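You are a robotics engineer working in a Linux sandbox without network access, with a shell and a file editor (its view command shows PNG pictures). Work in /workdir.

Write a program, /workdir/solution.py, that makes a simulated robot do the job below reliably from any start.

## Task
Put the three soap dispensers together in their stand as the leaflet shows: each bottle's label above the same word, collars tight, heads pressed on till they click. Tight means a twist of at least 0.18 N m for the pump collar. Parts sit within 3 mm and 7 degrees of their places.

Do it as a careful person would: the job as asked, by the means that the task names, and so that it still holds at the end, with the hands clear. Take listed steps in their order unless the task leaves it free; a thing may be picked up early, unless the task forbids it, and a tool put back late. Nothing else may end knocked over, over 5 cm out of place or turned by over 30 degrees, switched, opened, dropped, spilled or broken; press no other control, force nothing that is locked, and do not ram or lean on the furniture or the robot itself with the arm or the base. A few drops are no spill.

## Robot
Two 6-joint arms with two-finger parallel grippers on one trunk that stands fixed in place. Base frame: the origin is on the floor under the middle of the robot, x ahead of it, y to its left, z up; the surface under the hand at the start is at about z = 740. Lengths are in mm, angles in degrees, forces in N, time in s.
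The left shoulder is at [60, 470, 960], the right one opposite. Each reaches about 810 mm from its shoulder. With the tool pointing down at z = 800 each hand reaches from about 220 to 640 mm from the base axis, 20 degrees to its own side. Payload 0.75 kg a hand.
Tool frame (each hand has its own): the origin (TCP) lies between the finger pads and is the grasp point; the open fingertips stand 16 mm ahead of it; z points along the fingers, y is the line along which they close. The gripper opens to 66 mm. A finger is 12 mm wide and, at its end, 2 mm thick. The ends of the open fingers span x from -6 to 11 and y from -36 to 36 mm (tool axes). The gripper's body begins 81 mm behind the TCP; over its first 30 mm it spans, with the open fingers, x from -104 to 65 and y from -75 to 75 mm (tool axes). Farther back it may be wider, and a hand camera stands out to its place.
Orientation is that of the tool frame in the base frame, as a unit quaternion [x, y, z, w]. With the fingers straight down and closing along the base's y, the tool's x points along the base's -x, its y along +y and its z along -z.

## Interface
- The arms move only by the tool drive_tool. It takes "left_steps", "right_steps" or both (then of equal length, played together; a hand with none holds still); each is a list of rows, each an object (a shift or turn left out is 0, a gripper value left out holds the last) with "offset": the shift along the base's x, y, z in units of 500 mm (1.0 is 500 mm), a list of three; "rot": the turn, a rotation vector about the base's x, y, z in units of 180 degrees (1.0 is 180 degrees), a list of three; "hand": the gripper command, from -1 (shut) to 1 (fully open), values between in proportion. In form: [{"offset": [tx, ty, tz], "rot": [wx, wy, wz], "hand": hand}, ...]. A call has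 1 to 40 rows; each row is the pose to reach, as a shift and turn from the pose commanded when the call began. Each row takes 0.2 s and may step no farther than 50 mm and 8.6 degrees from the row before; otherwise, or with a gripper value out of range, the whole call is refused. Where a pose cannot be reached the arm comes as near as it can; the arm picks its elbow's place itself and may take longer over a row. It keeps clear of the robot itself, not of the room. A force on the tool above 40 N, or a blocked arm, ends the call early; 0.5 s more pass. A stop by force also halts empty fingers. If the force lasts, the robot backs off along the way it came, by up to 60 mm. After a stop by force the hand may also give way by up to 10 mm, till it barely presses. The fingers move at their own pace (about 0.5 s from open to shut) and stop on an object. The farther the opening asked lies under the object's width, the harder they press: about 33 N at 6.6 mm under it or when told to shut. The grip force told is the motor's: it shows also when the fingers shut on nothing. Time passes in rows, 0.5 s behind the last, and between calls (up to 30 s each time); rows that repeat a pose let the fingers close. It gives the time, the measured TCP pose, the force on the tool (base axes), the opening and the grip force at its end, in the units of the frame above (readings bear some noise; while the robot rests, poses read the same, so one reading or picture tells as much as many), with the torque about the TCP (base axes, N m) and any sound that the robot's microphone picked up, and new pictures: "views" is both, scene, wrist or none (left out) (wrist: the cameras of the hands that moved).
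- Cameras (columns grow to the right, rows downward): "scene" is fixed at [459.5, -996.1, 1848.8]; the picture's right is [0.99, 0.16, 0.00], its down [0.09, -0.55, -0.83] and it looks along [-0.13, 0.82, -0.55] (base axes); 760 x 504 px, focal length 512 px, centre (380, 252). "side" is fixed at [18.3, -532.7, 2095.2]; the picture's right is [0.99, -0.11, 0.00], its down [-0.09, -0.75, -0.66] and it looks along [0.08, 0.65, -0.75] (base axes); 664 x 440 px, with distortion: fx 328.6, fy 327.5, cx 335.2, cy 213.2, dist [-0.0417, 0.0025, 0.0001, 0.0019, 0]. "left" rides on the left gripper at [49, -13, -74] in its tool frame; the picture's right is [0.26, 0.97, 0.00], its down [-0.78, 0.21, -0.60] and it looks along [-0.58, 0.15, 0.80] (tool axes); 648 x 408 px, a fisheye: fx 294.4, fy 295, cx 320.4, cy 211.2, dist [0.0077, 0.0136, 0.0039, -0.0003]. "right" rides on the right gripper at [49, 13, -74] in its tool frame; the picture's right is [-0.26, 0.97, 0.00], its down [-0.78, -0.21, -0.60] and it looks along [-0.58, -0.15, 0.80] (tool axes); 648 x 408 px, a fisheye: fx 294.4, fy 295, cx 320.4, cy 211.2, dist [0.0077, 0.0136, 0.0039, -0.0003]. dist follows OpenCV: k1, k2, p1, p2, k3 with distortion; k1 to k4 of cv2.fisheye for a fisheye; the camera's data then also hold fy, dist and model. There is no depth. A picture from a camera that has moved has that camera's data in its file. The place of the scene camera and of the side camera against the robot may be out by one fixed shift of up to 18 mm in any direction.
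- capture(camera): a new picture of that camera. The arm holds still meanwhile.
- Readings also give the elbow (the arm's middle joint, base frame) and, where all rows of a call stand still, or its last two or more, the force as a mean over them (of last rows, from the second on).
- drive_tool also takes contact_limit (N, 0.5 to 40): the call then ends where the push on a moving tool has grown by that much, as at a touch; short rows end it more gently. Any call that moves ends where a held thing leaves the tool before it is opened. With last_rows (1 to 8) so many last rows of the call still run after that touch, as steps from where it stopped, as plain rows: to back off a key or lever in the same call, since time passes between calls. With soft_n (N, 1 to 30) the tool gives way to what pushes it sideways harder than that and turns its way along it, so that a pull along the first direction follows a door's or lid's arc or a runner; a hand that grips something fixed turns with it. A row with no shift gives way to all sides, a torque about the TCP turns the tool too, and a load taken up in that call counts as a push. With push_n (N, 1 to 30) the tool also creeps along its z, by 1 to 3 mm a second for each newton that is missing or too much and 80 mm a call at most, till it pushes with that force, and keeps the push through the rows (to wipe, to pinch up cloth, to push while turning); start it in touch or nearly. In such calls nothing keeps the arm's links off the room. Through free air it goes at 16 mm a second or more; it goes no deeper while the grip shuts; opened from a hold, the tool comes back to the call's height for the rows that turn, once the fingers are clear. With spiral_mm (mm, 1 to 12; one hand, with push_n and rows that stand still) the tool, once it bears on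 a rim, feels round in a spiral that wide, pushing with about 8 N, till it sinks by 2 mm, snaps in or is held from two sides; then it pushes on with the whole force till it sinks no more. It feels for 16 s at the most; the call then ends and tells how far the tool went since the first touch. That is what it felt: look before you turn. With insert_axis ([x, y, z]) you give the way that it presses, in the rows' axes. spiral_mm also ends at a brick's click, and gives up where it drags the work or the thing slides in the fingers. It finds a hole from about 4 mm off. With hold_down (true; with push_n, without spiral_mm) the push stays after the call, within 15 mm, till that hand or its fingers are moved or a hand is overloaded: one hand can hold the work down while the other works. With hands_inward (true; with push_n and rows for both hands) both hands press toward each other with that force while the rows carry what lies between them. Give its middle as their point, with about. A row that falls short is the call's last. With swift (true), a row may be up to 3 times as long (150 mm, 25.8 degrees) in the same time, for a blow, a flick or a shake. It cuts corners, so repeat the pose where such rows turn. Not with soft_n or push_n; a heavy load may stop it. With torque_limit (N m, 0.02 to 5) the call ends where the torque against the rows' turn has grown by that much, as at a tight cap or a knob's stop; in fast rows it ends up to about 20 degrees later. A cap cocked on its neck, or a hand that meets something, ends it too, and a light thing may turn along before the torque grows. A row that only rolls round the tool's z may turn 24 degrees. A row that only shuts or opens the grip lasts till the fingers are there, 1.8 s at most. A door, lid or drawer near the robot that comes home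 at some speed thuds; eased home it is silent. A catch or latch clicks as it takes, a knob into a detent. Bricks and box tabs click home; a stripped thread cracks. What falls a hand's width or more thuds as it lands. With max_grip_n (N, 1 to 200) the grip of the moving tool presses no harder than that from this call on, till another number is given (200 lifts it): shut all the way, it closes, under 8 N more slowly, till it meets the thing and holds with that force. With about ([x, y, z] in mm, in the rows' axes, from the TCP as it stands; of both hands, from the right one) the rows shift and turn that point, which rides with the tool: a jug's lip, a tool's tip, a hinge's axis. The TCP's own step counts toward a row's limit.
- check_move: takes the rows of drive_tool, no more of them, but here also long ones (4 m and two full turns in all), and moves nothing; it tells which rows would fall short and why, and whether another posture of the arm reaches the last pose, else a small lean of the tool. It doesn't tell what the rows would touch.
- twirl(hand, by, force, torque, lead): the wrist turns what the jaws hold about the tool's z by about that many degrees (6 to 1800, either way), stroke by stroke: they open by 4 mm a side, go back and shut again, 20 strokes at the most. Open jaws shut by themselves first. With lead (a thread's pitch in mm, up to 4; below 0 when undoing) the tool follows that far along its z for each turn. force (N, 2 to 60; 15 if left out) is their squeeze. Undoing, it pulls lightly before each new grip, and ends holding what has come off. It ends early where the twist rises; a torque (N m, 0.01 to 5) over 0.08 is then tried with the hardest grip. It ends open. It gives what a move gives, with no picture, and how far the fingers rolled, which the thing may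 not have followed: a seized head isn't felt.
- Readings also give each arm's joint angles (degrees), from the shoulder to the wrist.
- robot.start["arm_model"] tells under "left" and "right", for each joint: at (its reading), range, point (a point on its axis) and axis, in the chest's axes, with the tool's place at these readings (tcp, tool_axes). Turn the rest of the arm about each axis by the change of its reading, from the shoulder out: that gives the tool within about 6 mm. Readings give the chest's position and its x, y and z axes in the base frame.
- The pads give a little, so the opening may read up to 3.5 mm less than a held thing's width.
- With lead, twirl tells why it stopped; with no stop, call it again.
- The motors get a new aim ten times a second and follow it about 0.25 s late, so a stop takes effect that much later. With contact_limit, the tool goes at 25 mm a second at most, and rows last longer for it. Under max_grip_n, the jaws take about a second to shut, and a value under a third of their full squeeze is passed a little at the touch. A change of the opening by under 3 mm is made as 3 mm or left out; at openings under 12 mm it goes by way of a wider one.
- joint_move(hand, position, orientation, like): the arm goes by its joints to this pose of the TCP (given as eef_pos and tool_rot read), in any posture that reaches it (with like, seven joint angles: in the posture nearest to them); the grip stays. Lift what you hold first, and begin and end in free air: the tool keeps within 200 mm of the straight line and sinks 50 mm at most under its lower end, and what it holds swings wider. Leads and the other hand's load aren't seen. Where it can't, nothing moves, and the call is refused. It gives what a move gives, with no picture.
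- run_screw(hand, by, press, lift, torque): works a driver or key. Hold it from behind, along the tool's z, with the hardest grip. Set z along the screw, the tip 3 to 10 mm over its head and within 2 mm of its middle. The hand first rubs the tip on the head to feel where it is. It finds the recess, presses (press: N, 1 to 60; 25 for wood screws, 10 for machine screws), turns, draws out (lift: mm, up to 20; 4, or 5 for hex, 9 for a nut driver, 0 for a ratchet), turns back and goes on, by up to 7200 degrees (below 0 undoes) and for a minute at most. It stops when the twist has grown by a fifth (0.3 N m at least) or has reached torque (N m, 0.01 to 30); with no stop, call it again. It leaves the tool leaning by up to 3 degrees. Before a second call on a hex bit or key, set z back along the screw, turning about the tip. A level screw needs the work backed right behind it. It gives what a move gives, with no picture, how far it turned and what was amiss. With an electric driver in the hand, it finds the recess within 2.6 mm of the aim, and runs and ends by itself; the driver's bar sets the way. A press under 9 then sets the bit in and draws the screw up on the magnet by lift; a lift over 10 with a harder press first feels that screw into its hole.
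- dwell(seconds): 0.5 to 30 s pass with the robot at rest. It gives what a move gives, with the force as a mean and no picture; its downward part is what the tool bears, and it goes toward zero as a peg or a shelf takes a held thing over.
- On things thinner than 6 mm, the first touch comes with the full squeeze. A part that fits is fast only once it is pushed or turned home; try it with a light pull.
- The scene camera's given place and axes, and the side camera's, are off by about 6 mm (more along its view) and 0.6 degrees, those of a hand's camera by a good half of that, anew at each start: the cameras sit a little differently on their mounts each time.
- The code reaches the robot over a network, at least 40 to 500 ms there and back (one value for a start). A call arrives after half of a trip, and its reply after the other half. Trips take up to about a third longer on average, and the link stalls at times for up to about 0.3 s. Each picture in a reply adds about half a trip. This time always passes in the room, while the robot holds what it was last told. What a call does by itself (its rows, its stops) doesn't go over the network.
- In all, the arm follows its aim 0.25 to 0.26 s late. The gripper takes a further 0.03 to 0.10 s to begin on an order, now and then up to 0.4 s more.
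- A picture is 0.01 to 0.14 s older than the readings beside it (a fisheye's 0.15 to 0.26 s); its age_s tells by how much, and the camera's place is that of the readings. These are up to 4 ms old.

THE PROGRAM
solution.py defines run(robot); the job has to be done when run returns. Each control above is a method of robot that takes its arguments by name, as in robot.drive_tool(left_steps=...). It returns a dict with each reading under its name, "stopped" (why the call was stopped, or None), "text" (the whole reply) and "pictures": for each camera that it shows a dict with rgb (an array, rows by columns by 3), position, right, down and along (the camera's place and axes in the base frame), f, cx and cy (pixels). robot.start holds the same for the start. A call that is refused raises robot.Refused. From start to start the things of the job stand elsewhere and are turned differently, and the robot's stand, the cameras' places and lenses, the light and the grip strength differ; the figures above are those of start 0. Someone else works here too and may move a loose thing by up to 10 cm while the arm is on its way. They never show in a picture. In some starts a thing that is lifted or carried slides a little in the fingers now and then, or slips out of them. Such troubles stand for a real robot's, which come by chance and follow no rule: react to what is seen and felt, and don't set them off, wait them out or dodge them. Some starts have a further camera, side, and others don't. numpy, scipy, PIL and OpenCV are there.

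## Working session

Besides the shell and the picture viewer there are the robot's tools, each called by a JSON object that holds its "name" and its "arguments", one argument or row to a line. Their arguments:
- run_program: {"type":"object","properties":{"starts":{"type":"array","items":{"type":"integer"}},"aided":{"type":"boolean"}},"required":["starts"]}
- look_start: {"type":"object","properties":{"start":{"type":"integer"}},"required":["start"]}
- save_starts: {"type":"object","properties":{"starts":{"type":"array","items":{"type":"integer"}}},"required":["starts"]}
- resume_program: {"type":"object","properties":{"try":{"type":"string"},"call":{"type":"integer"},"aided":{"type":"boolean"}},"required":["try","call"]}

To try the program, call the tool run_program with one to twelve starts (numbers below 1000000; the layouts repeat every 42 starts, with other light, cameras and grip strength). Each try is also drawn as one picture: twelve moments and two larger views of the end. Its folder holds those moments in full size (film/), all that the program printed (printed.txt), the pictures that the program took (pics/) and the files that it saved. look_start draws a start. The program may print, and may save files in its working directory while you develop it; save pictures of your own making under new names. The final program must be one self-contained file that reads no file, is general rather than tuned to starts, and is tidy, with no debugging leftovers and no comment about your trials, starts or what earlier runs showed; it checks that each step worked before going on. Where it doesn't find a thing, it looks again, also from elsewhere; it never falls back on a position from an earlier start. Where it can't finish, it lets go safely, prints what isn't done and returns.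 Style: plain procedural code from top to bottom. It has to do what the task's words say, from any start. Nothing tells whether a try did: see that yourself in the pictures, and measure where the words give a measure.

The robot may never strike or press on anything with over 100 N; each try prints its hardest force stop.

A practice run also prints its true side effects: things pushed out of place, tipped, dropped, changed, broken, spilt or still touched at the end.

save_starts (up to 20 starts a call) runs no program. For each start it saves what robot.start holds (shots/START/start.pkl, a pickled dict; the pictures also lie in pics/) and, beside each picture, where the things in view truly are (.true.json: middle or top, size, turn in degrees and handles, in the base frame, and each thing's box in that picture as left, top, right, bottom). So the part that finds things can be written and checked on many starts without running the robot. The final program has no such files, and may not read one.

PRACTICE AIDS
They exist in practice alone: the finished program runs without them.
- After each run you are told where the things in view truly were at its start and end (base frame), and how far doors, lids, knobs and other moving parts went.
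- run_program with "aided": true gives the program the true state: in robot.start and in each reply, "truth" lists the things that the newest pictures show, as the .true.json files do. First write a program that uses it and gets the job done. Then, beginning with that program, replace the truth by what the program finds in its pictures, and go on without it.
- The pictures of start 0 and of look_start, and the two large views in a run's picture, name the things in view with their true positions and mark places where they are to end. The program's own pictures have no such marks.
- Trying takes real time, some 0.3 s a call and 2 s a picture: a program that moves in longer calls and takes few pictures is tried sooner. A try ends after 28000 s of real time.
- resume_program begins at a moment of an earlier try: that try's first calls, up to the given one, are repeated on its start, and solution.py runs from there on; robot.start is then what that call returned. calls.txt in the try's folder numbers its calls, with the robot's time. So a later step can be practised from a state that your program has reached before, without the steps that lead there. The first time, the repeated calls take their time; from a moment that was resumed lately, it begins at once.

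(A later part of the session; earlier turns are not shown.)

```bash
cd /workdir; cat src/e_room.py src/f_plan.py
```

```text
# ---------------------------------------------------------------- keeping clear of the room

FINGER_POINTS = np.vstack([np.linspace(low, high, count, endpoint=False).reshape(-1, 3)
                           for low, high, count in zip(FINGER, FINGER[1:], (7, 2, 1, 2))])
# The fingers' rail, the box on one side of it and the camera on the other.
PALM_POINTS = np.vstack([box_points((-28, 20), (-75, 75), (-100, -76), step=31),
                         box_points((0, 50), (-25, 25), (-35, 0), step=36) @ rot_y(25).T + [-105, 0, -92],
                         box_points((42, 67), (-24, 24), (-92, -69), step=30)])
ARM_RADIUS = 42
# The front and the top of the robot's own base.
BASE_CORNER = np.array([185, 842])
BOARD_THICKNESS = 12
WRIST_REACH = 598


def middle_of(thing):
    return on_thing(thing, thing['middle'])


def is_among(thing, things):
    return any(thing is other for other in things)


def of_kind(kind, things=None):
    return [thing for thing in (S['things'] if things is None else things) if thing['kind'] == kind]


def standing_things(skip=()):
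    return [thing for thing in S['things'] if not is_among(thing, [*skip, *S['held'].values()])]


def inside_board(points):
    """How far points lie inside the board's edges, seen from above."""
    return (SHAPES['board']['blocks'][0][1] - abs(in_thing(S['board'], points)))[..., :2].min(-1)


def ground_under(points, margin=0):
    return S['board']['p'][2] - BOARD_THICKNESS * (inside_board(points) < -margin)


def over_ground(points):
    """Heights over the board or the table, with a slope for the step between them."""
    return points[:, 2] - S['board']['p'][2] - np.clip(2 * inside_board(points) + 2, -BOARD_THICKNESS, 0)


def from_leaflets(points):
    return (points - S['leaflets'][0]) @ S['leaflets'][1]


def from_things(points, things, radius=0.):
    """The least distance between some balls and the things or the leaflets, up to 30 mm."""
    radius = np.broadcast_to(radius, len(points))
    least = min(30, (from_leaflets(points) - radius).min())
    for thing in things:
        near = norm(points - middle_of(thing)) - radius < thing['radius'] + least
        if near.any():
            least = min(least, (distance(thing['shape'], in_thing(thing, points[near])) - radius[near]).min())
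    return least


def hand_points(gap):
    finger = FINGER_POINTS + [0, gap / 2, 0]
    return np.vstack([finger, finger * [1, -1, 1], PALM_POINTS])


def clearance(hand, q, gap, things):
    """How far the arm stays above the ground, and from all else."""
    elbow, wrist, p, R, _ = links(hand, q + S['offset'][hand])
    points = hand_points(gap) @ R.T + p
    balls = np.vstack([np.linspace(p - 135 * R[:, 2], wrist, 3), np.linspace(wrist, elbow, 6)[1:]])
    radius = np.r_[np.zeros(len(points)), np.full(len(balls), ARM_RADIUS)]
    points = np.vstack([points, balls])
    from_base = (box_distance(points[:, ::2] - BASE_CORNER) - radius).min()
    return (over_ground(points) - radius).min(), min(from_base, from_things(points, things, radius))


def lifted(hand, q, level):
    """The same way of the tool with all that it carries above a level, drawn in from the leaflets and full stretch."""
    p, R = forward(hand, q + S['offset'][hand])
    points, load = hand_points(opening(hand)), S['held'][hand]
    if load is not None:
        points = np.vstack([points, on_thing(load['hold'], load['skin'])])
    points = points @ R.T + p
    rise = max(0, level - points[:, 2].min())
    p = p + rise * UP
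    away = S['leaflets'][1] * [1, 1, 0]
    p = p + away / norm(away) ** 2 * np.clip(25 - from_leaflets(points + rise * UP).min(), 0, rise / 2)
    wrist = p - WRIST_TO_TCP * R[:, 2] - shoulder(hand)
    reach = max(WRIST_REACH, norm(wrist - rise * UP))
    p = p - unit(wrist * [1, 1, 0]) * max(0, norm(wrist[:2]) - np.sqrt(reach ** 2 - wrist[2] ** 2))
    higher = inverse(hand, p, R)
    return q if higher is None or rise == 0 else np.clip(higher - S['offset'][hand], JOINT_LOW, JOINT_HIGH)


def safe_level():
    tops = [on_thing(thing, thing['skin'])[:, 2].max() for thing in standing_things()]
    return max(tops + [S['board']['p'][2] + 118]) + 22


def follow(hand, corners, **options):
    """Along a row of close postures, at an even pace with a gentle start and end."""
    corners, load = np.array([S['q'][hand], *corners]), S['held'][hand]
    speed = 14 if load is not None and load['kind'] == 'rack' else 33
    frames = [forward(hand, q) for q in corners]
    steps = [max(norm(a[0] - b[0]) / speed, norm(rotvec(a[1] @ b[1].T)) / 6.5, abs(turn).max() / 11, 1e-6)
             for a, b, turn in zip(frames, frames[1:], np.diff(corners, axis=0))]
    along = np.r_[0, np.cumsum(steps)]
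    for count in range(1, 400):
        pace = np.minimum(1, np.minimum(.4 * np.arange(1, count + 1), .2 * np.arange(count, 0, -1)))
        if pace.sum() >= along[-1]:
            break
    marks = np.cumsum(pace) / pace.sum() * along[-1]
    path = list(np.transpose([np.interp(marks, along, column) for column in corners.T])) + [corners[-1]]
    while len(path) > 40 and drive({hand: path[:30]})['whole']:
        path = path[30:]
    if len(path) <= 40 and drive({hand: path}, **options)['whole']:
        trim_aim(hand, corners[-1])
    unhindered(S['reply'])
    if norm(forward(hand, S['q'][hand])[0] - frames[-1][0]) > 25:
        raise Trouble('the %s arm did not get to its goal' % hand)


def rising(hand, q, level):
    low = forward(hand, q)[0][2] - 110
    return [lifted(hand, q, height) for height in np.linspace(min(low, level), level, 16)]


def rise(hand, **options):
    follow(hand, rising(hand, S['q'][hand], safe_level()), **options)


def cross(hand, goal, **options):
    """Up over everything, across, and down to a posture."""
    start, level = S['q'][hand], safe_level()
    across = [lifted(hand, q, level) for q in np.linspace(start, goal, 24)]
    follow(hand, rising(hand, start, level) + across + rising(hand, goal, level)[::-1] + [goal], **options)


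def parking(hand):
    return joints_for(hand, np.array([270, -470. * SIDE[hand], 990]), tool_frame(-10 * SIDE[hand]))


def is_parked(hand):
    return abs(parking(hand) - S['q'][hand]).max() < 5


def park(hand):
    if not is_parked(hand):
        cross(hand, parking(hand))


def travel(hand, goal, **options):
    if goal is None:
        raise Trouble('the %s arm does not reach there' % hand)
    park(OTHER[hand])
    cross(hand, goal, **options)


# ---------------------------------------------------------------- choosing how to hold a thing and where to put it

# Width between the pads, height of the pads' contact on the thing, the fingertips' lead over that contact, squeeze.
GRIPS = {'bottle': (49.8, 76, 9, 200), 'seal': (24.2, 7.7, 3.2, 14), 'pump': (11.8, 12, 6, 200),
         'collar': (34.2, 11.5, 6.5, 200), 'spring': (16.8, 10.5, 5, 12), 'head': (26, 16, 6, 200),
         'rack': (36, 71, 9, 200)}
GRIP_YAWS = {'bottle': (0, 90, 180, -90), 'rack': (90, -90),
             'head': [side + yaw for yaw in (0, 20, -20, 38, -38, 50, -50) for side in (0, 180)]}
# A head that lies on its side is taken from the spout's tip to the back of its cap.
LENGTHWISE_YAWS = (90, -90, 78, -78, 102, -102)
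LENGTHWISE = {'contact': np.array([11.7, 0, 16]), 'width': 49.4, 'gap': 63, 'rough': False}
SPINS = range(-180, 180, 15)
TILTS = (0, 12, -12, 24, -24, 35, -35, 45, -45, 55)
STEEP_TILTS = (-55, 68, -68, 80, -80, 90, -90, 105, -105, 120, -120, 135, -135, 150, -150, 180)
# Let go at this lean, a thing still rights itself.
RIGHTING = {'bottle': 10, 'seal': 38, 'collar': 34, 'spring': 24, 'head': 20}


def contact_on_tool(thing):
    return np.array([2.5, 0, 16 - GRIPS[thing['kind']][2]])


def tilt_of(R):
    return np.degrees(np.arccos(np.clip(R[2, 2], -1, 1)))


def is_tilted(thing):
    return bool(tilt_of(thing['R']) > 8)


def is_askew(thing):
    """Whether it is not taken standing, by a planned grip."""
    return is_tilted(thing) or thing['rough']


def nearer_hand(point):
    return min(HANDS, key=lambda hand: norm(point - shoulder(hand)))


def raised(thing, p, R):
    """How much higher than at p the pads have to touch a thing for the fingers to clear the ground."""
    points = (hand_points(thing['gap']) - contact_on_tool(thing)) @ R.T + p
    return max(0, 2 - over_ground(points).min())


def approach(thing, R):
    return -R[:, 2] if is_askew(thing) else UP


def pose_cost(hand, p, R, point, gap, things, away, limit=np.inf):
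    """How awkward it is to reach a pose of the tool from that far away; infinite where it can't be done."""
    postures = []
    for place in (p, p + away):
        postures.append(joints_for(hand, place, R, point, 2))
        if postures[-1] is None:
            return np.inf
    low, high = postures
    tight = np.minimum(postures - JOINT_LOW, JOINT_HIGH - postures).min(0)
    cost = np.maximum(0, 14 - tight).sum() + max(0, 60 - low[2]) + abs(low[[3, 5]]).sum() / 40
    cost += sum(25 for other, place, axes in S['failed'] if other == hand and norm(place - p) < 110
                and np.trace(axes.T @ R) > 2.85)
    least = 12
    for q, width in ((low, gap), ((low + high) / 2, gap), (high, 66)):
        if cost + 3 * (12 - least) > limit:
            return np.inf
        above, beside = clearance(hand, q, width, things)
        least = min(least, beside)
        if above < 1.5 or least < 2:
            return np.inf
    return cost + 3 * (12 - least)


def cheapest(hand, thing, options, things, lift, limit):
    """The best of some options (cost, place of the pads' contact, tool axes) under a limit, or None."""
    best = None
    for cost, p, R in sorted(options, key=lambda option: option[0]):
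        if cost >= limit:
            break
        rise_by = raised(thing, p, R)
        if rise_by < max(6.5 * is_askew(thing), 1.2 * GRIPS[thing['kind']][2]):
            cost += 6 * rise_by + (0 if is_askew(thing) else 25 * max(0, rise_by - 1.5))
            away = lift * UP if lift else 45 * approach(thing, R)
            cost += pose_cost(hand, p + rise_by * UP, R, contact_on_tool(thing), thing['gap'], things, away,
                              limit - cost)
            if cost < limit:
                limit, best = cost, (cost, p, R)
    return best


def apart_from(point, things):
    """The things, but for those of a dispenser that stands at this point."""
    stacked = [part for stack in S['stacks'] for part in stack if norm((stack[0]['p'] - point)[:2]) < 30]
    return [thing for thing in things if not is_among(thing, stacked)]


def planned_grips(thing):
    """The extra cost, the pinch and the tool's axes in the thing's of each grip. A round thing takes any of several."""
    kind, (width, height) = thing['kind'], GRIPS[thing['kind']][:2]
    across = {'contact': height * UP, 'width': width, 'gap': min(66, width + 14), 'rough': False}
    for tilt in TILTS + STEEP_TILTS * is_tilted(thing):
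        for yaws in [[yaw] for yaw in GRIP_YAWS[kind]] if kind in GRIP_YAWS else [SPINS]:
            # A finger hides a pump from a camera that looks straight down, and a spout is in the way of a slanting grip.
            slant = abs((yaws[0] + 90) % 180 - 90) * (kind == 'head')
            extra = 40 * (kind == 'pump' and tilt < -15) + max(0, slant - 30) * (1 + 2 * is_tilted(thing))
            yield extra, across, [tool_frame(yaw, tilt) for yaw in yaws]
        for yaw in LENGTHWISE_YAWS if kind == 'head' and is_tilted(thing) else ():
            yield 0, LENGTHWISE, [tool_frame(yaw, tilt)]


def rough_grips(thing):
    """Grips from any side, with the width that the pads would meet. Square ones that can't miss cost least."""
    sweep, levels = box_points((-8, 8), (-40, 40), (-9, 9), step=2.1), (thing['middle'][2], GRIPS[thing['kind']][1])
    for tilt, lean, yaw, level in itertools.product(TILTS, (0, 15, -15), SPINS, levels):
        p, R = on_thing(thing, level * UP), tool_frame(yaw, tilt) @ rot([lean, 0, 0])
        if all(joints_for(hand, p, R) is None for hand in HANDS):
            continue
        for _ in range(2):
            near = sweep[distance(thing['shape'], in_thing(thing, p + sweep @ R.T)) < .5]
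            met = near[(abs(near[:, 0]) < 3) & (near[:, 2] < 4), 1]
            if len(met) < 10:
                break
            span, p = np.ptp(near[:, 1]), p + R[:, 1] * (near[:, 1].min() + near[:, 1].max()) / 2
            p = p + raised(dict(thing, gap=span + 11), p, R) * UP
        else:
            skew, aside = tilt_of(thing['R'].T @ R[:, [2, 0, 1]]) % 90, norm(np.cross(p - on_thing(thing, level * UP), R[:, 1]))
            pinch = {'contact': in_thing(thing, p), 'width': np.ptp(met), 'gap': min(66, span + 11), 'rough': True}
            if aside < 9:
                yield 2 * min(skew, 90 - skew) + 7 * (span - np.ptp(met)) + aside ** 2 + span / 2, pinch, [thing['R'].T @ R]


def plan_transfer(thing, grips, places, others, beside, lift, limit=np.inf):
    """The cheapest hand, grip and goal for moving a thing. For a grip, places() gives the options at the goal."""
    drawn_out = 85 if thing['kind'] == 'pump' and not is_tilted(thing) else 0
    others, best = apart_from(thing['p'], others), {'cost': limit}
    for (extra, pinch, tools), hand in itertools.product(grips(thing), HANDS):
        held = dict(thing, **pinch)
        options = [(extra + tilt_of(-thing['R'] @ R) / 2, on_thing(held, held['contact']), thing['R'] @ R) for R in tools]
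        start = cheapest(hand, held, options, others, drawn_out, best['cost'])
        if start:
            options = [(start[0] + cost + tilt_of(-R), p, R) for cost, p, R in places(held, tools[0])]
            end = cheapest(hand, held, options, beside, lift, best['cost'])
            if end:
                grip = thing['R'].T @ start[2]
                R = end[2] @ grip.T
                best = {'cost': end[0], 'hand': hand, 'grip': grip, 'pinch': pinch, 'p': end[1] - R @ held['contact'], 'R': R}
    return best if 'hand' in best else {'cost': np.inf}


def room_round(spots, things):
    return np.min([distance(thing['shape'], in_thing(thing, spots + 3 * UP)) for thing in things], 0)


def free_spots(thing, others, ghosts):
    """Level spots with room round them that are handy for one arm or for both, and how awkward each is."""
    spots = box_points((200, 620), (-560, 640), (0, 0), step=14)[::2]
    spots[:, 2] = ground_under(spots)
    width = {'bottle': 35, 'head': 30}.get(thing['kind'], thing['radius'])
    width = max(width, thing['radius']) if is_tilted(thing) else width
    rim = (width + 12) * np.array([rot_z(angle)[:, 0] for angle in range(0, 360, 45)])
    level = (inside_board(spots) > width + 8) | (inside_board(spots) < -width - 20)
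    level &= over_table(spots[:, None] + rim).all(1) & (from_leaflets(spots) > 90)
    room = room_round(spots, others + ghosts) - width
    tall = room_round(spots, [other for other in others + ghosts[-1:] if other['kind'] in ('bottle', 'stand', 'rack')])
    crowding = np.maximum(0, 40 - room) + np.maximum(0, 75 - tall) + 15 * (inside_board(spots) < 0)
    crowding[~level | (room < 22)] = np.inf
    reach = np.array([norm((spots - shoulder(hand))[:, :2]) for hand in HANDS])
    awkward = (np.maximum(0, reach - 500) + np.maximum(0, 340 - reach)) / 4
    chosen = []
    for cost in [*awkward, awkward.sum(0)] * 2:
        cost = cost + crowding + norm((spots - thing['p'])[:, :2]) / 80
        for _, spot in chosen:
            cost[norm(spots - spot) < 55] = np.inf
        if cost.min() < np.inf:
            chosen.append((crowding[cost.argmin()] + awkward.min(0)[cost.argmin()], spots[cost.argmin()]))
    return chosen


def contact_at_rest(held, R):
    """Where the pads touch a thing that rests, turned so, with its middle over the origin."""
    return R @ (held['contact'] - held['middle']) * [1, 1, 0] + ((held['contact'] - held['skin']) @ R[2]).max() * UP


def plan_relay(thing, onward=None, ghosts=()):
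    """A transfer to a free spot, from which the onward plan costs little. The thing ends upright if that can be."""
    kind, others = thing['kind'], standing_things([thing])
    spots = free_spots(thing, others, list(ghosts))

    @functools.cache
    def upright_rests():
        rests = []
        for (cost, spot), yaws in itertools.product(spots, [[yaw] for yaw in SPINS[::2]] if kind in GRIP_YAWS else [SPINS]):
            ahead = onward(dict(thing, p=spot, R=rot_z(yaws[0])), others)['cost'] if onward else 0
            rests += [(cost + 2 * ahead, spot, yaw) for yaw in yaws if ahead < np.inf]
        return rests

    def standing(held, grip):
        for lean in np.linspace(-1, 1, 5) * RIGHTING[kind] if is_tilted(thing) else [0]:
            R = rot(lean * grip[:, 1])
            if tilt_of(-R @ grip) < 95:
                contact = contact_at_rest(held, R)
                yield from ((cost + 1.5 * abs(lean), spot + rot_z(yaw) @ contact, rot_z(yaw) @ R @ grip)
                            for cost, spot, yaw in upright_rests())

    def lying(held, grip):
        for (cost, spot), lean, turn in itertools.product(spots, (85, -85, 70, -70, 100, -100), (0, 20, -20)):
            R = rot(lean * grip[:, 1])
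            contact, yaw = contact_at_rest(held, R), heading(shoulder(nearer_hand(spot)) - spot) - heading(R[:, 2]) + turn
            cost += abs(turn) + abs(abs(lean) - 85) + 3 * contact[2] + 40 * abs(R[2, 0]) * (kind == 'head')
            yield cost, spot + rot_z(yaw) @ contact, rot_z(yaw) @ R @ grip
    plan = plan_transfer(thing, planned_grips, standing, others, others, 45) if kind in RIGHTING else {'cost': np.inf}
    if plan['cost'] == np.inf and is_tilted(thing):
        plan = plan_transfer(thing, planned_grips, lying, others, others, 45)
    return plan


def plan_retrieval(thing):
    """For a thing that no planned grip reaches: any grip, to lay it in the open as it lay, its top toward a shoulder."""
    others = standing_things([thing])
    spots = free_spots(thing, others, [])

    def as_it_lay(held, grip):
        for (cost, spot), yaw in itertools.product(spots, SPINS):
            R = rot_z(yaw) @ thing['R']
            toward = unit((shoulder(nearer_hand(spot)) - spot) * [1, 1, 0]) @ R[:, 2]
            yield cost + 30 * (1 - toward), spot + contact_at_rest(held, R), R @ grip
    return plan_transfer(thing, rough_grips, as_it_lay, others, others, 45)
```

```bash
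cd /workdir; cat tools/h.py tools/devlog.py exp/dev.py exp/p1.py exp/t1.py tools/calls.py tools/sub.py; ls runs | tail -30
```

```text
import sys,pickle,json,time,os,glob
os.environ['OPENBLAS_NUM_THREADS']='1'
for _f in sorted(glob.glob('/workdir/src/*.py')): exec(compile(open(_f).read(),_f,'exec'))
exec(open('/workdir/tools/load.py').read())
np.set_printoptions(precision=2,suppress=True,linewidth=200)
def reset():
    S.clear(); S.update({k:{} for k in ('q','aim','mount','view')},snaps=0,held=dict.fromkeys(HANDS),failed=[])
    for k,n in (('offset',6),('slack',6),('shift',3),('lean',3)): S[k]={h:np.zeros(n) for h in HANDS}
def replay(d,upto=10**9,frm=0):
    reset(); V=[]; L=load(d)
    for l in L:
        if l[1]=='note' or l[0]>upto: continue
        o=l[3]
        if 'left_eef_pos' not in o: continue
        for c,p in o['pictures'].items():
            if c in HANDS: p['rgb']=rgb(p)
        take(o)
        for h in HANDS:
            if h in o['pictures']: v=S['view'][h]; v['n']=l[0]; v['file']=o['pictures'][h]['file']; V.append(v)
    return L,V
def truths(L):
    T={}
    for l in L:
        if l[1]!='note':
            for t in l[3].get('truth') or []: T.setdefault((t['name'],tuple(t['centre'])),t)
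    return list(T.values())
def show(ims,cols,name='a',sc=1.,r=True):
    ims=[cv2.resize(np.ascontiguousarray(i[::-1,::-1] if r else i),None,fx=sc,fy=sc,interpolation=cv2.INTER_CUBIC) if sc!=1 else (i[::-1,::-1] if r else i) for i in ims]
    ims=[np.dstack([i]*3) if i.ndim==2 else i for i in ims]
    h=max(i.shape[0] for i in ims);w=max(i.shape[1] for i in ims);M=np.zeros((h*-(-len(ims)//cols),w*cols,3),np.uint8)
    for k,i in enumerate(ims): M[k//cols*h:k//cols*h+i.shape[0],k%cols*w:k%cols*w+i.shape[1]]=np.clip(i,0,255)
    Image.fromarray(M).save(f'/workdir/view/{name}.png')
def calibrated(d,upto=10**9,nsurvey=10):
    L,V=replay(d,upto); f=d+'/cal.pkl'
    if os.path.exists(f): S.update(pickle.load(open(f,'rb')))
    else:
        Vs=[v for v in V if v['n']<=nsurvey]; calibrate(Vs,matched_rays(Vs)); pickle.dump({k:S[k] for k in ('offset','shift','lean')},open(f,'wb'))
    for v in V: aim_view(v)
    return L,V
def rectify(v,c,half,px,up=UP):
    """virtual pinhole looking at c, with world-up up; half-width in mm at c"""
    w=unit(c-v['eye']); r=unit(np.cross(w,up)) if abs(w@up)<.97 else unit(np.cross(w,v['axes'][:,1])); dn=np.cross(w,r); s=np.linspace(-half,half,px)
    return cv2.remap(v['rgb'],*project(v,c+s[None,:,None]*r+s[:,None,None]*dn).astype(np.float32).transpose(2,0,1),cv2.INTER_CUBIC)
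KIND={'seal':'seal','collar':'collar','spring':'spring','head':'head','soap':'pump','bottle':'bottle','stand':'stand'}
def from_truth(t):
    k=[v for n,v in KIND.items() if n in t['name']][0]; p=np.array(t['centre'],float); p[2]=t['foot_top_z'][0] if k!='pump' else t['foot_top_z'][1]-29
    yaw=(t['yaw'] or 0)+(-90 if k in('stand','bottle','head') else 0)
    return new_thing(k,p,rot_z(yaw))
def overlay(v,things,c,half,px,covers=()):
    im=rectify(v,c,half,px); w=unit(c-v['eye']); r=unit(np.cross(w,UP)) if abs(w@UP)<.97 else unit(np.cross(w,v['axes'][:,1])); dn=np.cross(w,r)
    for t in things:
        P=seen_outline(t,v,covers)[0]-v['eye']; P=P/(P@w)[:,None]*norm(c-v['eye']); uv=(np.stack([P@r,P@dn],1)/half+1)/2*(px-1)
        for u in uv.round().astype(int):
            if 0<=u[0]<px and 0<=u[1]<px: im[u[1],u[0]]=(0,255,255)
    return im
def logged(d):
    L,V=replay(d); S.update([l[3] for l in L if l[1]=='note' and l[2]=='cal'][0])
    for v in V: aim_view(v)
    return L,V
def view_at(V,n,h=None): return [v for v in V if v['n']<=n and (h is None or v['hand']==h)][-1]
def survey_of(d):
    """calibrated survey views and the start's truth"""
    r=int(os.path.basename(d)[:3])
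    if r==8: L,V=calibrated(d,12,12); n=12
    elif r==9: L,V=calibrated(d,10,12); n=10
    else:
        n=[l[0] for l in load(d) if l[1]=='note' and l[2]=='cal'][0]; L,V=replay(d,n); S.update([l[3] for l in L if l[1]=='note' and l[2]=='cal'][0])
        for v in V: aim_view(v)
    T=[]
    for t in truths([l for l in L if l[0]<=n]):
        if not any(u['name']==t['name'] and norm(np.subtract(u['centre'],t['centre']))<6 for u in T): T.append(t)
    return V,T
def all_runs():
    D={}
    for d in sorted(glob.glob('/workdir/runs/0*')):
        if 8<=int(os.path.basename(d)[:3])<=14: D.setdefault(int(d.split('start')[1])%42,[]).append(d)
    return D
def rebuilt(t): return dict(new_thing(t['kind'],t['p'],t['R']),**t) if 'kind' in t else t
def searched(d):
    """log, all views, with the run's calibration and room"""
    L,V=replay(d); S.update([l[3] for l in L if l[1]=='note' and l[2]=='cal'][0]); S['things']=[]
    for v in V: aim_view(v)
    return L,V
def true_near(L,n,p,r=30):
    for l in L[::-1]:
        if l[1]!='note' and l[0]<=n:
            c=[t for t in l[3].get('truth') or [] if norm(np.subtract(t['centre'],p)[:2])<r and 'leaflet' not in t['name'] and 'board' not in t['name']]
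            if c: return min(c,key=lambda t:norm(np.subtract(t['centre'],p)[:2]))
def scene_at(d,n):
    """state of a run at its last search up to call n"""
    reset(); L=load(d); sc=[l[3] for l in L if l[1]=='note' and l[2] in('scene','end') and l[0]<=n][-1]
    S.update(sc); S['things']=[rebuilt(t) for t in sc['things']]; S.update(failed=[],empty=[],troubles=0)
    st=of_kind('stand')[0]; S['stacks']=[sorted([t for t in S['things'] if t['kind'] in STEPS and norm((t['p']-on_thing(st,[0,k*PITCH,0]))[:2])<9],key=lambda t:STEPS.index(t['kind'])) for k in(-1,0,1)]
    return L
def why(t,tilts=None):
    others=standing_things([t]); c=on_thing(t,contact_on_thing(t))
    for h in HANDS:
        for tilt in tilts or TILTS+STEEP_TILTS*is_tilted(t):
            best=None
            for yaw in GRIP_YAWS.get(t['kind'],SPINS):
                R=t['R']@tool_frame(yaw,tilt); r=raised(t,c,R); q=joints_for(h,c+r*UP,R,contact_on_tool(t),2); q2=joints_for(h,c+r*UP+45*approach(t,R),R,contact_on_tool(t),2)
                if q is None or q2 is None: continue
                a,b=clearance(h,q,wide_gap(t),others); a2,b2=clearance(h,q2,66,others); k=min(b,b2,8)-r
                if best is None or k>best[0]: best=k,'%s tilt %d yaw %d raised %.1f ground %.1f beside %.1f %.1f q3 %.0f q5 %.0f'%(h[0],tilt,yaw,r,a,b,b2,q[2],q[4])
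            if best: print('   ',best[1])
import pickle as _pk, time as _tm
np.set_printoptions(precision=2,suppress=True,linewidth=200)
class Logged:
    def __init__(s,robot):
        s.r=robot; s.Refused=robot.Refused; s.start=robot.start; s.f=open('log.pkl','wb'); s.n=0; s.truth=robot.start.get('truth'); s.put('start',{},robot.start); s.last=robot.start
    def put(s,name,kw,o):
        d={k:v for k,v in o.items() if k not in('pictures',)}
        d['pictures']={c:{k:v for k,v in p.items() if k!='rgb'} for c,p in o.get('pictures',{}).items()}
        _pk.dump((s.n,name,kw,d,_tm.time(),_tm.process_time()),s.f); s.f.flush()
    def note(s,tag,data):
        _pk.dump((s.n,'note',tag,data,_tm.time(),_tm.process_time()),s.f); s.f.flush()
    def __getattr__(s,name):
        def f(**kw):
            o=getattr(s.r,name)(**kw); s.n+=1; s.put(name,kw,o)
            if 'truth' in o: s.truth=o['truth']
            s.last=o
            return o
        return f
KIND={'seal':'seal','collar':'collar','spring':'spring','head':'head','soap':'pump','bottle':'bottle','stand':'stand','board':'rack'}
def log(*a):
    with open('dev.txt','a') as f: f.write(' '.join(map(str,['%d %.0fs'%(S['robot'].n,S['reply']['clock']),*a]))+'\n')
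def extra(o): return [l[:150] for l in o['text'].splitlines() if not l.startswith(('left_','right_','clock','chest','left joints','right joints','stops so far','head pan'))]
def bare(t): return {k:v for k,v in t.items() if k not in('views','on','shape','pieces','skin')}
def truth_of(t):
    c=[u for u in S['robot'].truth or [] if 'leaflet' not in u['name'] and [v for n,v in KIND.items() if n in u['name']][:1]==[t['kind']]]
    if not c: return None
    u=min(c,key=lambda u:norm(u['centre']-middle_of(t))); return 'T',[int(x) for x in u['centre'][:2]],u['yaw'],u['tilt'] or 0,u['foot_top_z']
def say(t): return '%s%s %s yaw %.0f tilt %.0f'%(t['kind'],t.get('colour','')[:1],t['p'].round(1),heading(t['R'][:,0]),tilt_of(t['R'])) if 'kind' in t else '-'
def scene(tag): S['robot'].note(tag,dict({k:S[k] for k in ('offset','shift','lean','mount','board','leaflets','table','wood')},things=[bare(t) for t in S['things']]))
def traced(name,after=None,before=None):
    f=globals()[name]
    def g(*a,**k):
        if before: before(*a,**k)
        r=f(*a,**k)
        if after: after(r,*a,**k)
        return r
    globals()[name]=g
traced('find_pose',lambda r,kinds,spot,views,known,names,tilts:(log('pose',spot[:2],kinds,len(tilts),say(r),'merit %.2f score %.2f'%(r['merit'],r.get('score',0))),S['robot'].note('pose',(kinds,spot,names,tilts,bare(r),[bare(t) for t in known]))))
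traced('look_round',lambda r,p,*a,**k:log('looked',p,[(v['hand'],int(norm(v['eye']-p))) for v in r]))
traced('play',lambda r,aims,gaps,**k:extra(r) and log('  !',extra(r)))
traced('search',lambda r,v:(log('searched',len(S['things']),'cpu %.0f'%_tm.process_time()),scene('scene')))
traced('find_leaflets',lambda r,*a:(scene('cal'),log('room cpu %.0f'%_tm.process_time())))
def dv(t): return '%s %s s%.2f'%(say(t),truth_of(t),t.get('score',0))
def pl(p): return 'inf' if p['cost']==np.inf else '%s cost %.0f grip %.0f/%.0f'%(p['hand'],p['cost'],heading(-p['grip'][:,0]),tilt_of(-p['grip'])*np.sign(-p['grip'][2,0]+1e-9))
_fit=fit
def fit(t,views,spread,*a,**k):
    import sys
    r=_fit(t,views,spread,*a,**k); who=sys._getframe(1).f_code.co_name
    if who in('<genexpr>','fit_anew') and len(a)<2: who=sys._getframe(2).f_code.co_name
    if who in('pick','look_at_load','look_at_seat','inspect','set_down','tighten','pull','check_stack'):
        log('   ',who,t['kind'],'d',(r['p']-t['p']).round(1),rotvec(r['R']@t['R'].T).round(1),'s%.2f/%d'%(r['score'],r['count']),truth_of(r) or '')
        S['robot'].note('fit',(who,bare(t),bare(r),[v['hand'] for v in views],spread))
    return r
traced('fit_part',before=lambda t,k,p:log('FIT',dv(t),'pocket',k,pl(p),'cpu %.0f'%_tm.process_time()))
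traced('relay',before=lambda t,p:log('RELAY',dv(t),pl(p),'to',p['p'].round(),'lean %.0f'%tilt_of(p['R']),'cpu %.0f'%_tm.process_time()))
traced('pull',before=lambda w:log('PULL',dv(w[0]),'to',say(w[-1])))
traced('plan_pull',lambda r,w:log('   ',pl(r),r['contact'],r['count']))
traced('haul',lambda r,h,p,R,f,v:log('    haul',(place_of(h,STAND_CONTACT)-p).round(1),rotvec(pose(h)[1]@R.T).round(1),f.round(),opening(h),'F',np.round(r.get(h+'_ft_force',0))))
traced('tighten',before=lambda s:log('TIGHTEN',dv(s[3])))
traced('turn_collar',lambda r,h,c,a,s,**k:log('    turn %.0f'%c['turned'],'twist %.2f'%twist_felt(h),opening(h),(place_of(h,np.array([0,0,16.]))-c['p']).round(1),'STOP' if r else ''))
traced('carry_to',lambda r,h,p,R,level=0.,speed=10,within=0.:log('    carry %.0f'%p[2],(place_of(h,on_thing(S['held'][h]['hold'],level*UP))-p-level*R[:,2]).round(1)))
traced('is_gripping',lambda r,h,w:log('    grip',opening(h),r))
traced('put_back',before=lambda h:log('PUT BACK',h))
traced('look_again',before=lambda:log('LOOK AGAIN',S['lost']))
traced('bear_down',lambda r,h,f,*a,**k:log('    press',f,place_of(h)[2].round(1)))
traced('look_for_label',lambda r,b:log('    label',b['colour'],b['label'].round(2)))
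_print=print
def print(*a):
    log('##',*a)
    if a[0].startswith('Disp'): _print(*a)
MOST_TROUBLES=9
_run=run
def run(robot):
    try: _run(Logged(robot))
    finally: scene('end')
    if S['robot'].truth: final_report()
def final_report():
    st=of_kind('stand')
    if st and any(S['stacks']):
        for k in (-1,1): look_round(on_thing(st[0],[0,45*k,110]),1,130)
        for h in HANDS: park(h)
_trim=trim_aim
def trim_aim(h,goal):
    (p,R),(g,G)=forward(h,S['q'][h]),forward(h,goal); S['robot'].note('trim',(h,p-g,rotvec(G.T@R),S['trims'][h],goal))
    if norm(p-g)>6: log('   trim',h,(p-g).round(1),S['trims'][h])
    _trim(h,goal)
_nm0=next_move
def next_move():
    if S['reply']['clock']>2500 and not any(t is not None for t in S['held'].values()): log('CAP'); S['troubles']=99; return
    _nm0()
traced('aim_spout',before=lambda h,s:log('AIM %.1f'%spout_error(s[-1])))
_lo=lower_onto
def lower_onto(hand,seat,R):
    if S['held'][hand]['kind']=='head':
        S['nh']=S.get('nh',0)+1
        if S['nh']<3: R=rot_z([0,9,-14][S['nh']])@R
    return _lo(hand,seat,R)
exec(open('/workdir/tools/h.py').read())
L=[l for l in load(sys.argv[1]) if l[1]!='note']; a,b=int(sys.argv[2]),int(sys.argv[3]); cmd={}
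for l in L:
    o=l[3]
    for h in HANDS:
        p,R=np.array(o[h+'_eef_pos']),Rotation.from_quat(o[h+'_tool_rot']).as_matrix(); rows=l[2].get(h+'_steps')
        if l[0]==0: cmd[h]=p,R
        if rows:
            cmd[h]=(p,R) if o['stopped'] else (cmd[h][0]+500*np.array(rows[-1]['offset']),rot(180*np.array(rows[-1]['rot']))@cmd[h][1])
            if a<=l[0]<=b:
                q,qc=inverse(h,p,R),inverse(h,*cmd[h])
                print(l[0],h[0],len(rows),p,'c-m',(cmd[h][0]-p).round(1),rotvec(cmd[h][1]@R.T).round(1),'q',None if q is None else q.round(),'F',np.round(o[h+'_ft_force']),o[h+'_opening'],[x[:70] for x in o['text'].splitlines() if not x.startswith(('left_','right_','clock','chest','left joints','right joints','stops so far','head pan'))] or '')
print('real %.0f s'%(L[-1][4]-L[0][4]))
def sub(f,a,b):
    s=open('/workdir/src/'+f).read(); assert s.count(a)==1,(f,a,s.count(a)); open('/workdir/src/'+f,'w').write(s.replace(a,b))
021_start1158
021_start1162
021_start1163
021_start1165
021_start1171
021_start1172
022_start1183
022_start1184
022_start1186
022_start1189
022_start1192
022_start1195
022_start1197
022_start1199
022_start1204
022_start1207
022_start1208
022_start1216
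023_start1218
023_start1219
023_start1220
023_start1221
023_start1222
023_start1223
023_start1226
023_start1227
023_start1229
023_start1235
023_start1247
023_start1249
```

```bash
cd /workdir; cat src/d_shapes.py
```

```text
# ---------------------------------------------------------------- shapes, and fitting their outlines to pictures

# A shape has rounds (radius, from z, to z) and bores about its z axis, blocks and pockets (middle, half sizes,
# corner radius). Its x axis is the way of the spout, the label or the stand's words.
PITCH = 90
SHAPES = {
    'seal': {'rounds': [(7.7, 0, 6.4), (12.1, 6.4, 9)], 'bores': [(6.3, 0, 9)]},
    'collar': {'rounds': [(17.1, 0, 18)], 'bores': [(6.5, 14.4, 18), (13.3, 0, 14.4)]},
    'spring': {'rounds': [(8.4, 0, 15.5)], 'bores': [(6.9, 0, 15.5)]},
    'head': {'rounds': [(11, 0, 13), (13, 13, 19.2), (11.1, 19.2, 21)], 'bores': [(4.5, 0, 10)],
             'blocks': [((24, 0, 16.1), (12.4, 3.9, 3.1), 1)]},
    'pump': {'rounds': [(2.4, -73.5, -25), (5.5, -25, 0), (11.8, 0, 1.8), (5.9, 1.8, 21), (3.8, 21, 30.5)]},
    'bottle': {'rounds': [(12.3, 88, 107)], 'bores': [(8.8, 60, 107)],
               'blocks': [((0, 0, 44.8), (24.9, 24.9, 44.8), 4)]},
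    'stand': {'blocks': [((0, 0, 17), (39.7, 134.8, 17), 1)],
              'pockets': [((0, k * PITCH, 23), (26.5, 26.5, 11), 0) for k in (-1, 0, 1)]},
    'rack': {'blocks': [((0, 0, 4), (45, 95, 4), 1), ((0, 0, 42), (18, 85, 42), 1)]},
    'board': {'blocks': [((0, 0, -6), (175, 440, 6), 1)]},
}


def skin_points(shape):
    """Points on the outer edges of each piece of a shape."""
    ring = np.array([rot_z(angle)[:, 0] for angle in range(0, 360, 30)])
    pieces = [np.vstack([r * ring + low * UP, r * ring + high * UP]) for r, low, high in shape.get('rounds', ())]
    return pieces + [box_points(*np.transpose([np.subtract(middle, half), np.add(middle, half)]), step=45)
                     for middle, half, _ in shape.get('blocks', ())]


def box_points(*ranges, step=20):
    grid = np.meshgrid(*[np.linspace(low, high, int((high - low) / step) + 2) for low, high in ranges])
    return np.stack(grid, -1).reshape(-1, 3)


def new_thing(kind, p, R, **more):
    pieces = skin_points(SHAPES[kind])
    skin = np.vstack(pieces)
    middle = np.array([0, 0, (skin[:, 2].min() + skin[:, 2].max()) / 2])
    return dict(kind=kind, shape=SHAPES[kind], p=np.array(p, float), R=R, pieces=pieces, skin=skin, middle=middle,
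                radius=norm(skin - middle).max(), spacing={'board': 12, 'stand': 5, 'rack': 5, 'bottle': 2.5}.get(kind, 1.5),
                pivot=10 * UP if kind == 'pump' else middle, **more)


def box_distance(excess):
    return norm(np.maximum(excess, 0)) + np.minimum(excess.max(-1), 0)


def distance(shape, points):
    """Signed distance of points, given in the shape's own axes."""
    radius, z = norm(points[..., :2]), points[..., 2]

    def to_round(r, low, high, extra=0):
        return box_distance(np.stack([radius - r, abs(z - (low + high) / 2) - (high - low) / 2 - extra], -1))
    solid = np.min([to_round(*part) for part in shape.get('rounds', ())] +
                   [box_distance(abs(points - middle) - half + corner) - corner
                    for middle, half, corner in shape.get('blocks', ())], 0)
    for bore in shape.get('bores', ()):
        solid = np.maximum(solid, -to_round(*bore, .6))
    for middle, half, _ in shape.get('pockets', ()):
        solid = np.maximum(solid, -box_distance(abs(points - middle) - half - [0, 0, .6]))
    return solid


def in_thing(thing, points):
    return (points - thing['p']) @ thing['R']


def on_thing(thing, points):
    return np.asarray(points, float) @ thing['R'].T + thing['p']


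def outline(shape, eye, spacing):
    """Points and tangents of the edges that face an eye, all in the shape's own axes."""
    points, tangents = [], []

    def add_line(a, b):
        count = int(norm(b - a) / spacing + .6)
        points.append(a + np.outer((np.arange(count) + .5) / max(count, 1), b - a))
        tangents.append(np.tile(unit(b - a), (count, 1)))
    rounds, bores = shape.get('rounds', []), shape.get('bores', [])
    for r, low, high in rounds + bores:
        angle = np.linspace(0, 2 * np.pi, int(2 * np.pi * r / spacing) + 4, endpoint=False)
        ring = np.stack([np.cos(angle), np.sin(angle), 0 * angle], 1)
        for z, out in ((low, -1), (high, 1)):
            rim = r * ring + z * UP
            if (r, low, high) in rounds:
                edge = distance(shape, rim + .8 * (ring + out * UP)) > .9
            else:
                edge = (distance(shape, rim + .5 * (ring + out * UP)) > -.2) & (abs(distance(shape, rim)) < .2)
            points.append(rim[edge])
            tangents.append(np.cross(UP, ring)[edge])
        if (r, low, high) in rounds and norm(eye[:2]) > r:
            for side in (1, -1):
                foot = rot_z(heading(eye) + side * np.degrees(np.arccos(r / norm(eye[:2]))))[:, 0] * r
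                add_line(foot + low * UP, foot + high * UP)
    for middle, half, corner in shape.get('blocks', []) + shape.get('pockets', []):
        for along, u, v in (np.roll(np.eye(3), k, 0) for k in range(3)):
            for a, b in ((u, v), (u, -v), (-u, v), (-u, -v)):
                core = middle + (a + b) * (np.array(half) - corner)
                facing = [(eye - core) @ face > corner for face in (a, b)]
                normal = unit(a + b)
                if facing[0] != facing[1]:
                    normal = unit(np.cross(along, eye - core))
                    normal *= np.sign(normal @ (a + b))
                if corner < 2 and (corner or (a + b)[2] > 0) or facing[0] != facing[1] and corner:
                    reach = along * (np.array(half) - corner)
                    add_line(core + corner * normal - reach, core + corner * normal + reach)
    points, tangents = np.vstack(points), np.vstack(tangents)
    toward = unit(eye - points)[:, None] * np.r_[0, .7:20:1.3, np.geomspace(21, 120, 14)][:, None]
    seen = distance(shape, points[:, None] + toward).min(1) > -.25
    return points[seen], tangents[seen]


def seen_outline(thing, view, covers=()):
    """A thing's edges in a picture: points, pixels and the edges' directions there (as doubled angles)."""
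    eye = in_thing(thing, view['eye'])
    points, tangents = outline(thing['shape'], eye, thing['spacing'] * max(1, norm(eye) / 200))
    points, tangents = on_thing(thing, points), tangents @ thing['R'].T
    pixels = project(view, points)
    way = unit(project(view, points + .1 * tangents) - pixels)
    seen = is_clear(view, pixels)
    line = np.linspace(middle_of(thing), view['eye'], 30)
    beside_board = thing['kind'] != 'board' and inside_board(line[0]) < 0
    for cover in [*covers, S['board']] if beside_board else covers:
        if distance(cover['shape'], in_thing(cover, line)).min() < thing['radius'] + 8 and len(points):
            sight = np.linspace(points + 2 * unit(view['eye'] - points), view['eye'], 50)
            seen &= distance(cover['shape'], in_thing(cover, sight)).min(0) > 1.5
    doubled = np.stack([way[:, 1] ** 2 - way[:, 0] ** 2, -2 * way[:, 0] * way[:, 1]], 1)
    return points[seen], pixels[seen], doubled[seen]


def edge_strength(view, pixels, doubled, blur):
    """0 to 1: how plainly the picture has an edge of the right direction at each pixel."""
    size, flat = view['rgb'].shape[1::-1], pixels.reshape(-1, 2)
    low = np.clip(flat.min(0) - 3 * blur - 3, 0, np.subtract(size, 8)).astype(int)
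    high = np.clip(flat.max(0) + 3 * blur + 4, low + 8, size).astype(int)
    patch = cv2.GaussianBlur(view['rgb'][low[1]:high[1], low[0]:high[0]].astype(np.float32), (0, 0), blur)
    gx, gy = cv2.Sobel(patch, -1, 1, 0, scale=1 / 8), cv2.Sobel(patch, -1, 0, 1, scale=1 / 8)
    gain = (blur ** 2 + .6) / (cv2.blur(patch.mean(2), (15, 15)) + 30) ** 2
    field = np.dstack([(gx * gx - gy * gy).sum(2) * gain, 2 * (gx * gy).sum(2) * gain]).astype(np.float32)
    strength = np.sqrt(np.maximum((sample(field, pixels - low) * doubled).sum(-1), 0))
    return strength / (strength + .08)


def fit(thing, views, spread, covers=(), rounds=7, axes=np.eye(3)):
    """Shift and turn a thing till its outline lies on the pictures' edges.

    The spread (mm and degrees, along and about the axes) is how far it may be off. Returns a copy with the mean strength of those edges as its score."""
    thing, spread = dict(thing), np.array(spread, float)
    random, cover, moved = np.random.default_rng(0), np.diag(spread ** 2), np.zeros(6)
    for step in range(rounds + 1):
        if step in (0, 2, 4):
            edges = [(view, *seen_outline(thing, view, covers)) for view in views]
            edges = [(view, in_thing(thing, points), doubled) for view, points, _, doubled in edges if len(points) > 5]
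        if not edges:
            return dict(thing, score=0., count=0)
        tries = random.multivariate_normal(np.zeros(6), cover, 1 if step == rounds else 240 if step else 700)
        tries[0] = 0
        total, count = 0, 0
        pivot = on_thing(thing, thing['pivot'])
        for view, local, doubled in edges:
            points = on_thing(thing, local)
            pixels = project(view, points)
            changes = [np.broadcast_to(axis, points.shape) for axis in axes.T]
            changes += [np.radians(np.cross(axis, points - pivot)) for axis in axes.T]
            effect = np.array([project(view, points + change) - pixels for change in changes])
            shifts = (tries @ effect.reshape(6, -1)).reshape(len(tries), -1, 2)
            blur = np.clip(.3 * shifts.std(0).mean(), .7, 3.5)
            total = total + edge_strength(view, pixels + shifts, doubled, blur).sum(1)
            count += len(points)
        if step == rounds:
            # The faces of a collar that lies on its side mirror the wood, which weakens their edges.
            mirrors = thing['kind'] == 'collar' and abs(thing['R'][2, 2]) < .5
            return dict(thing, score=float(total[0] / count) + .13 * mirrors, count=count)
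        merit = total / count - .004 * (((moved + tries) / (spread + 1e-6)) ** 2).sum(1)
        best = tries[np.argsort(-merit)[:14]]
        change = best[:4].mean(0) if step else best[0]
        cover = .8 * (best - change).T @ (best - change) / len(best) + .1 * cover
        moved += change
        turn = rot(axes @ change[3:])
        thing['R'], thing['p'] = turn @ thing['R'], pivot + axes @ change[:3] + turn @ (thing['p'] - pivot)
```

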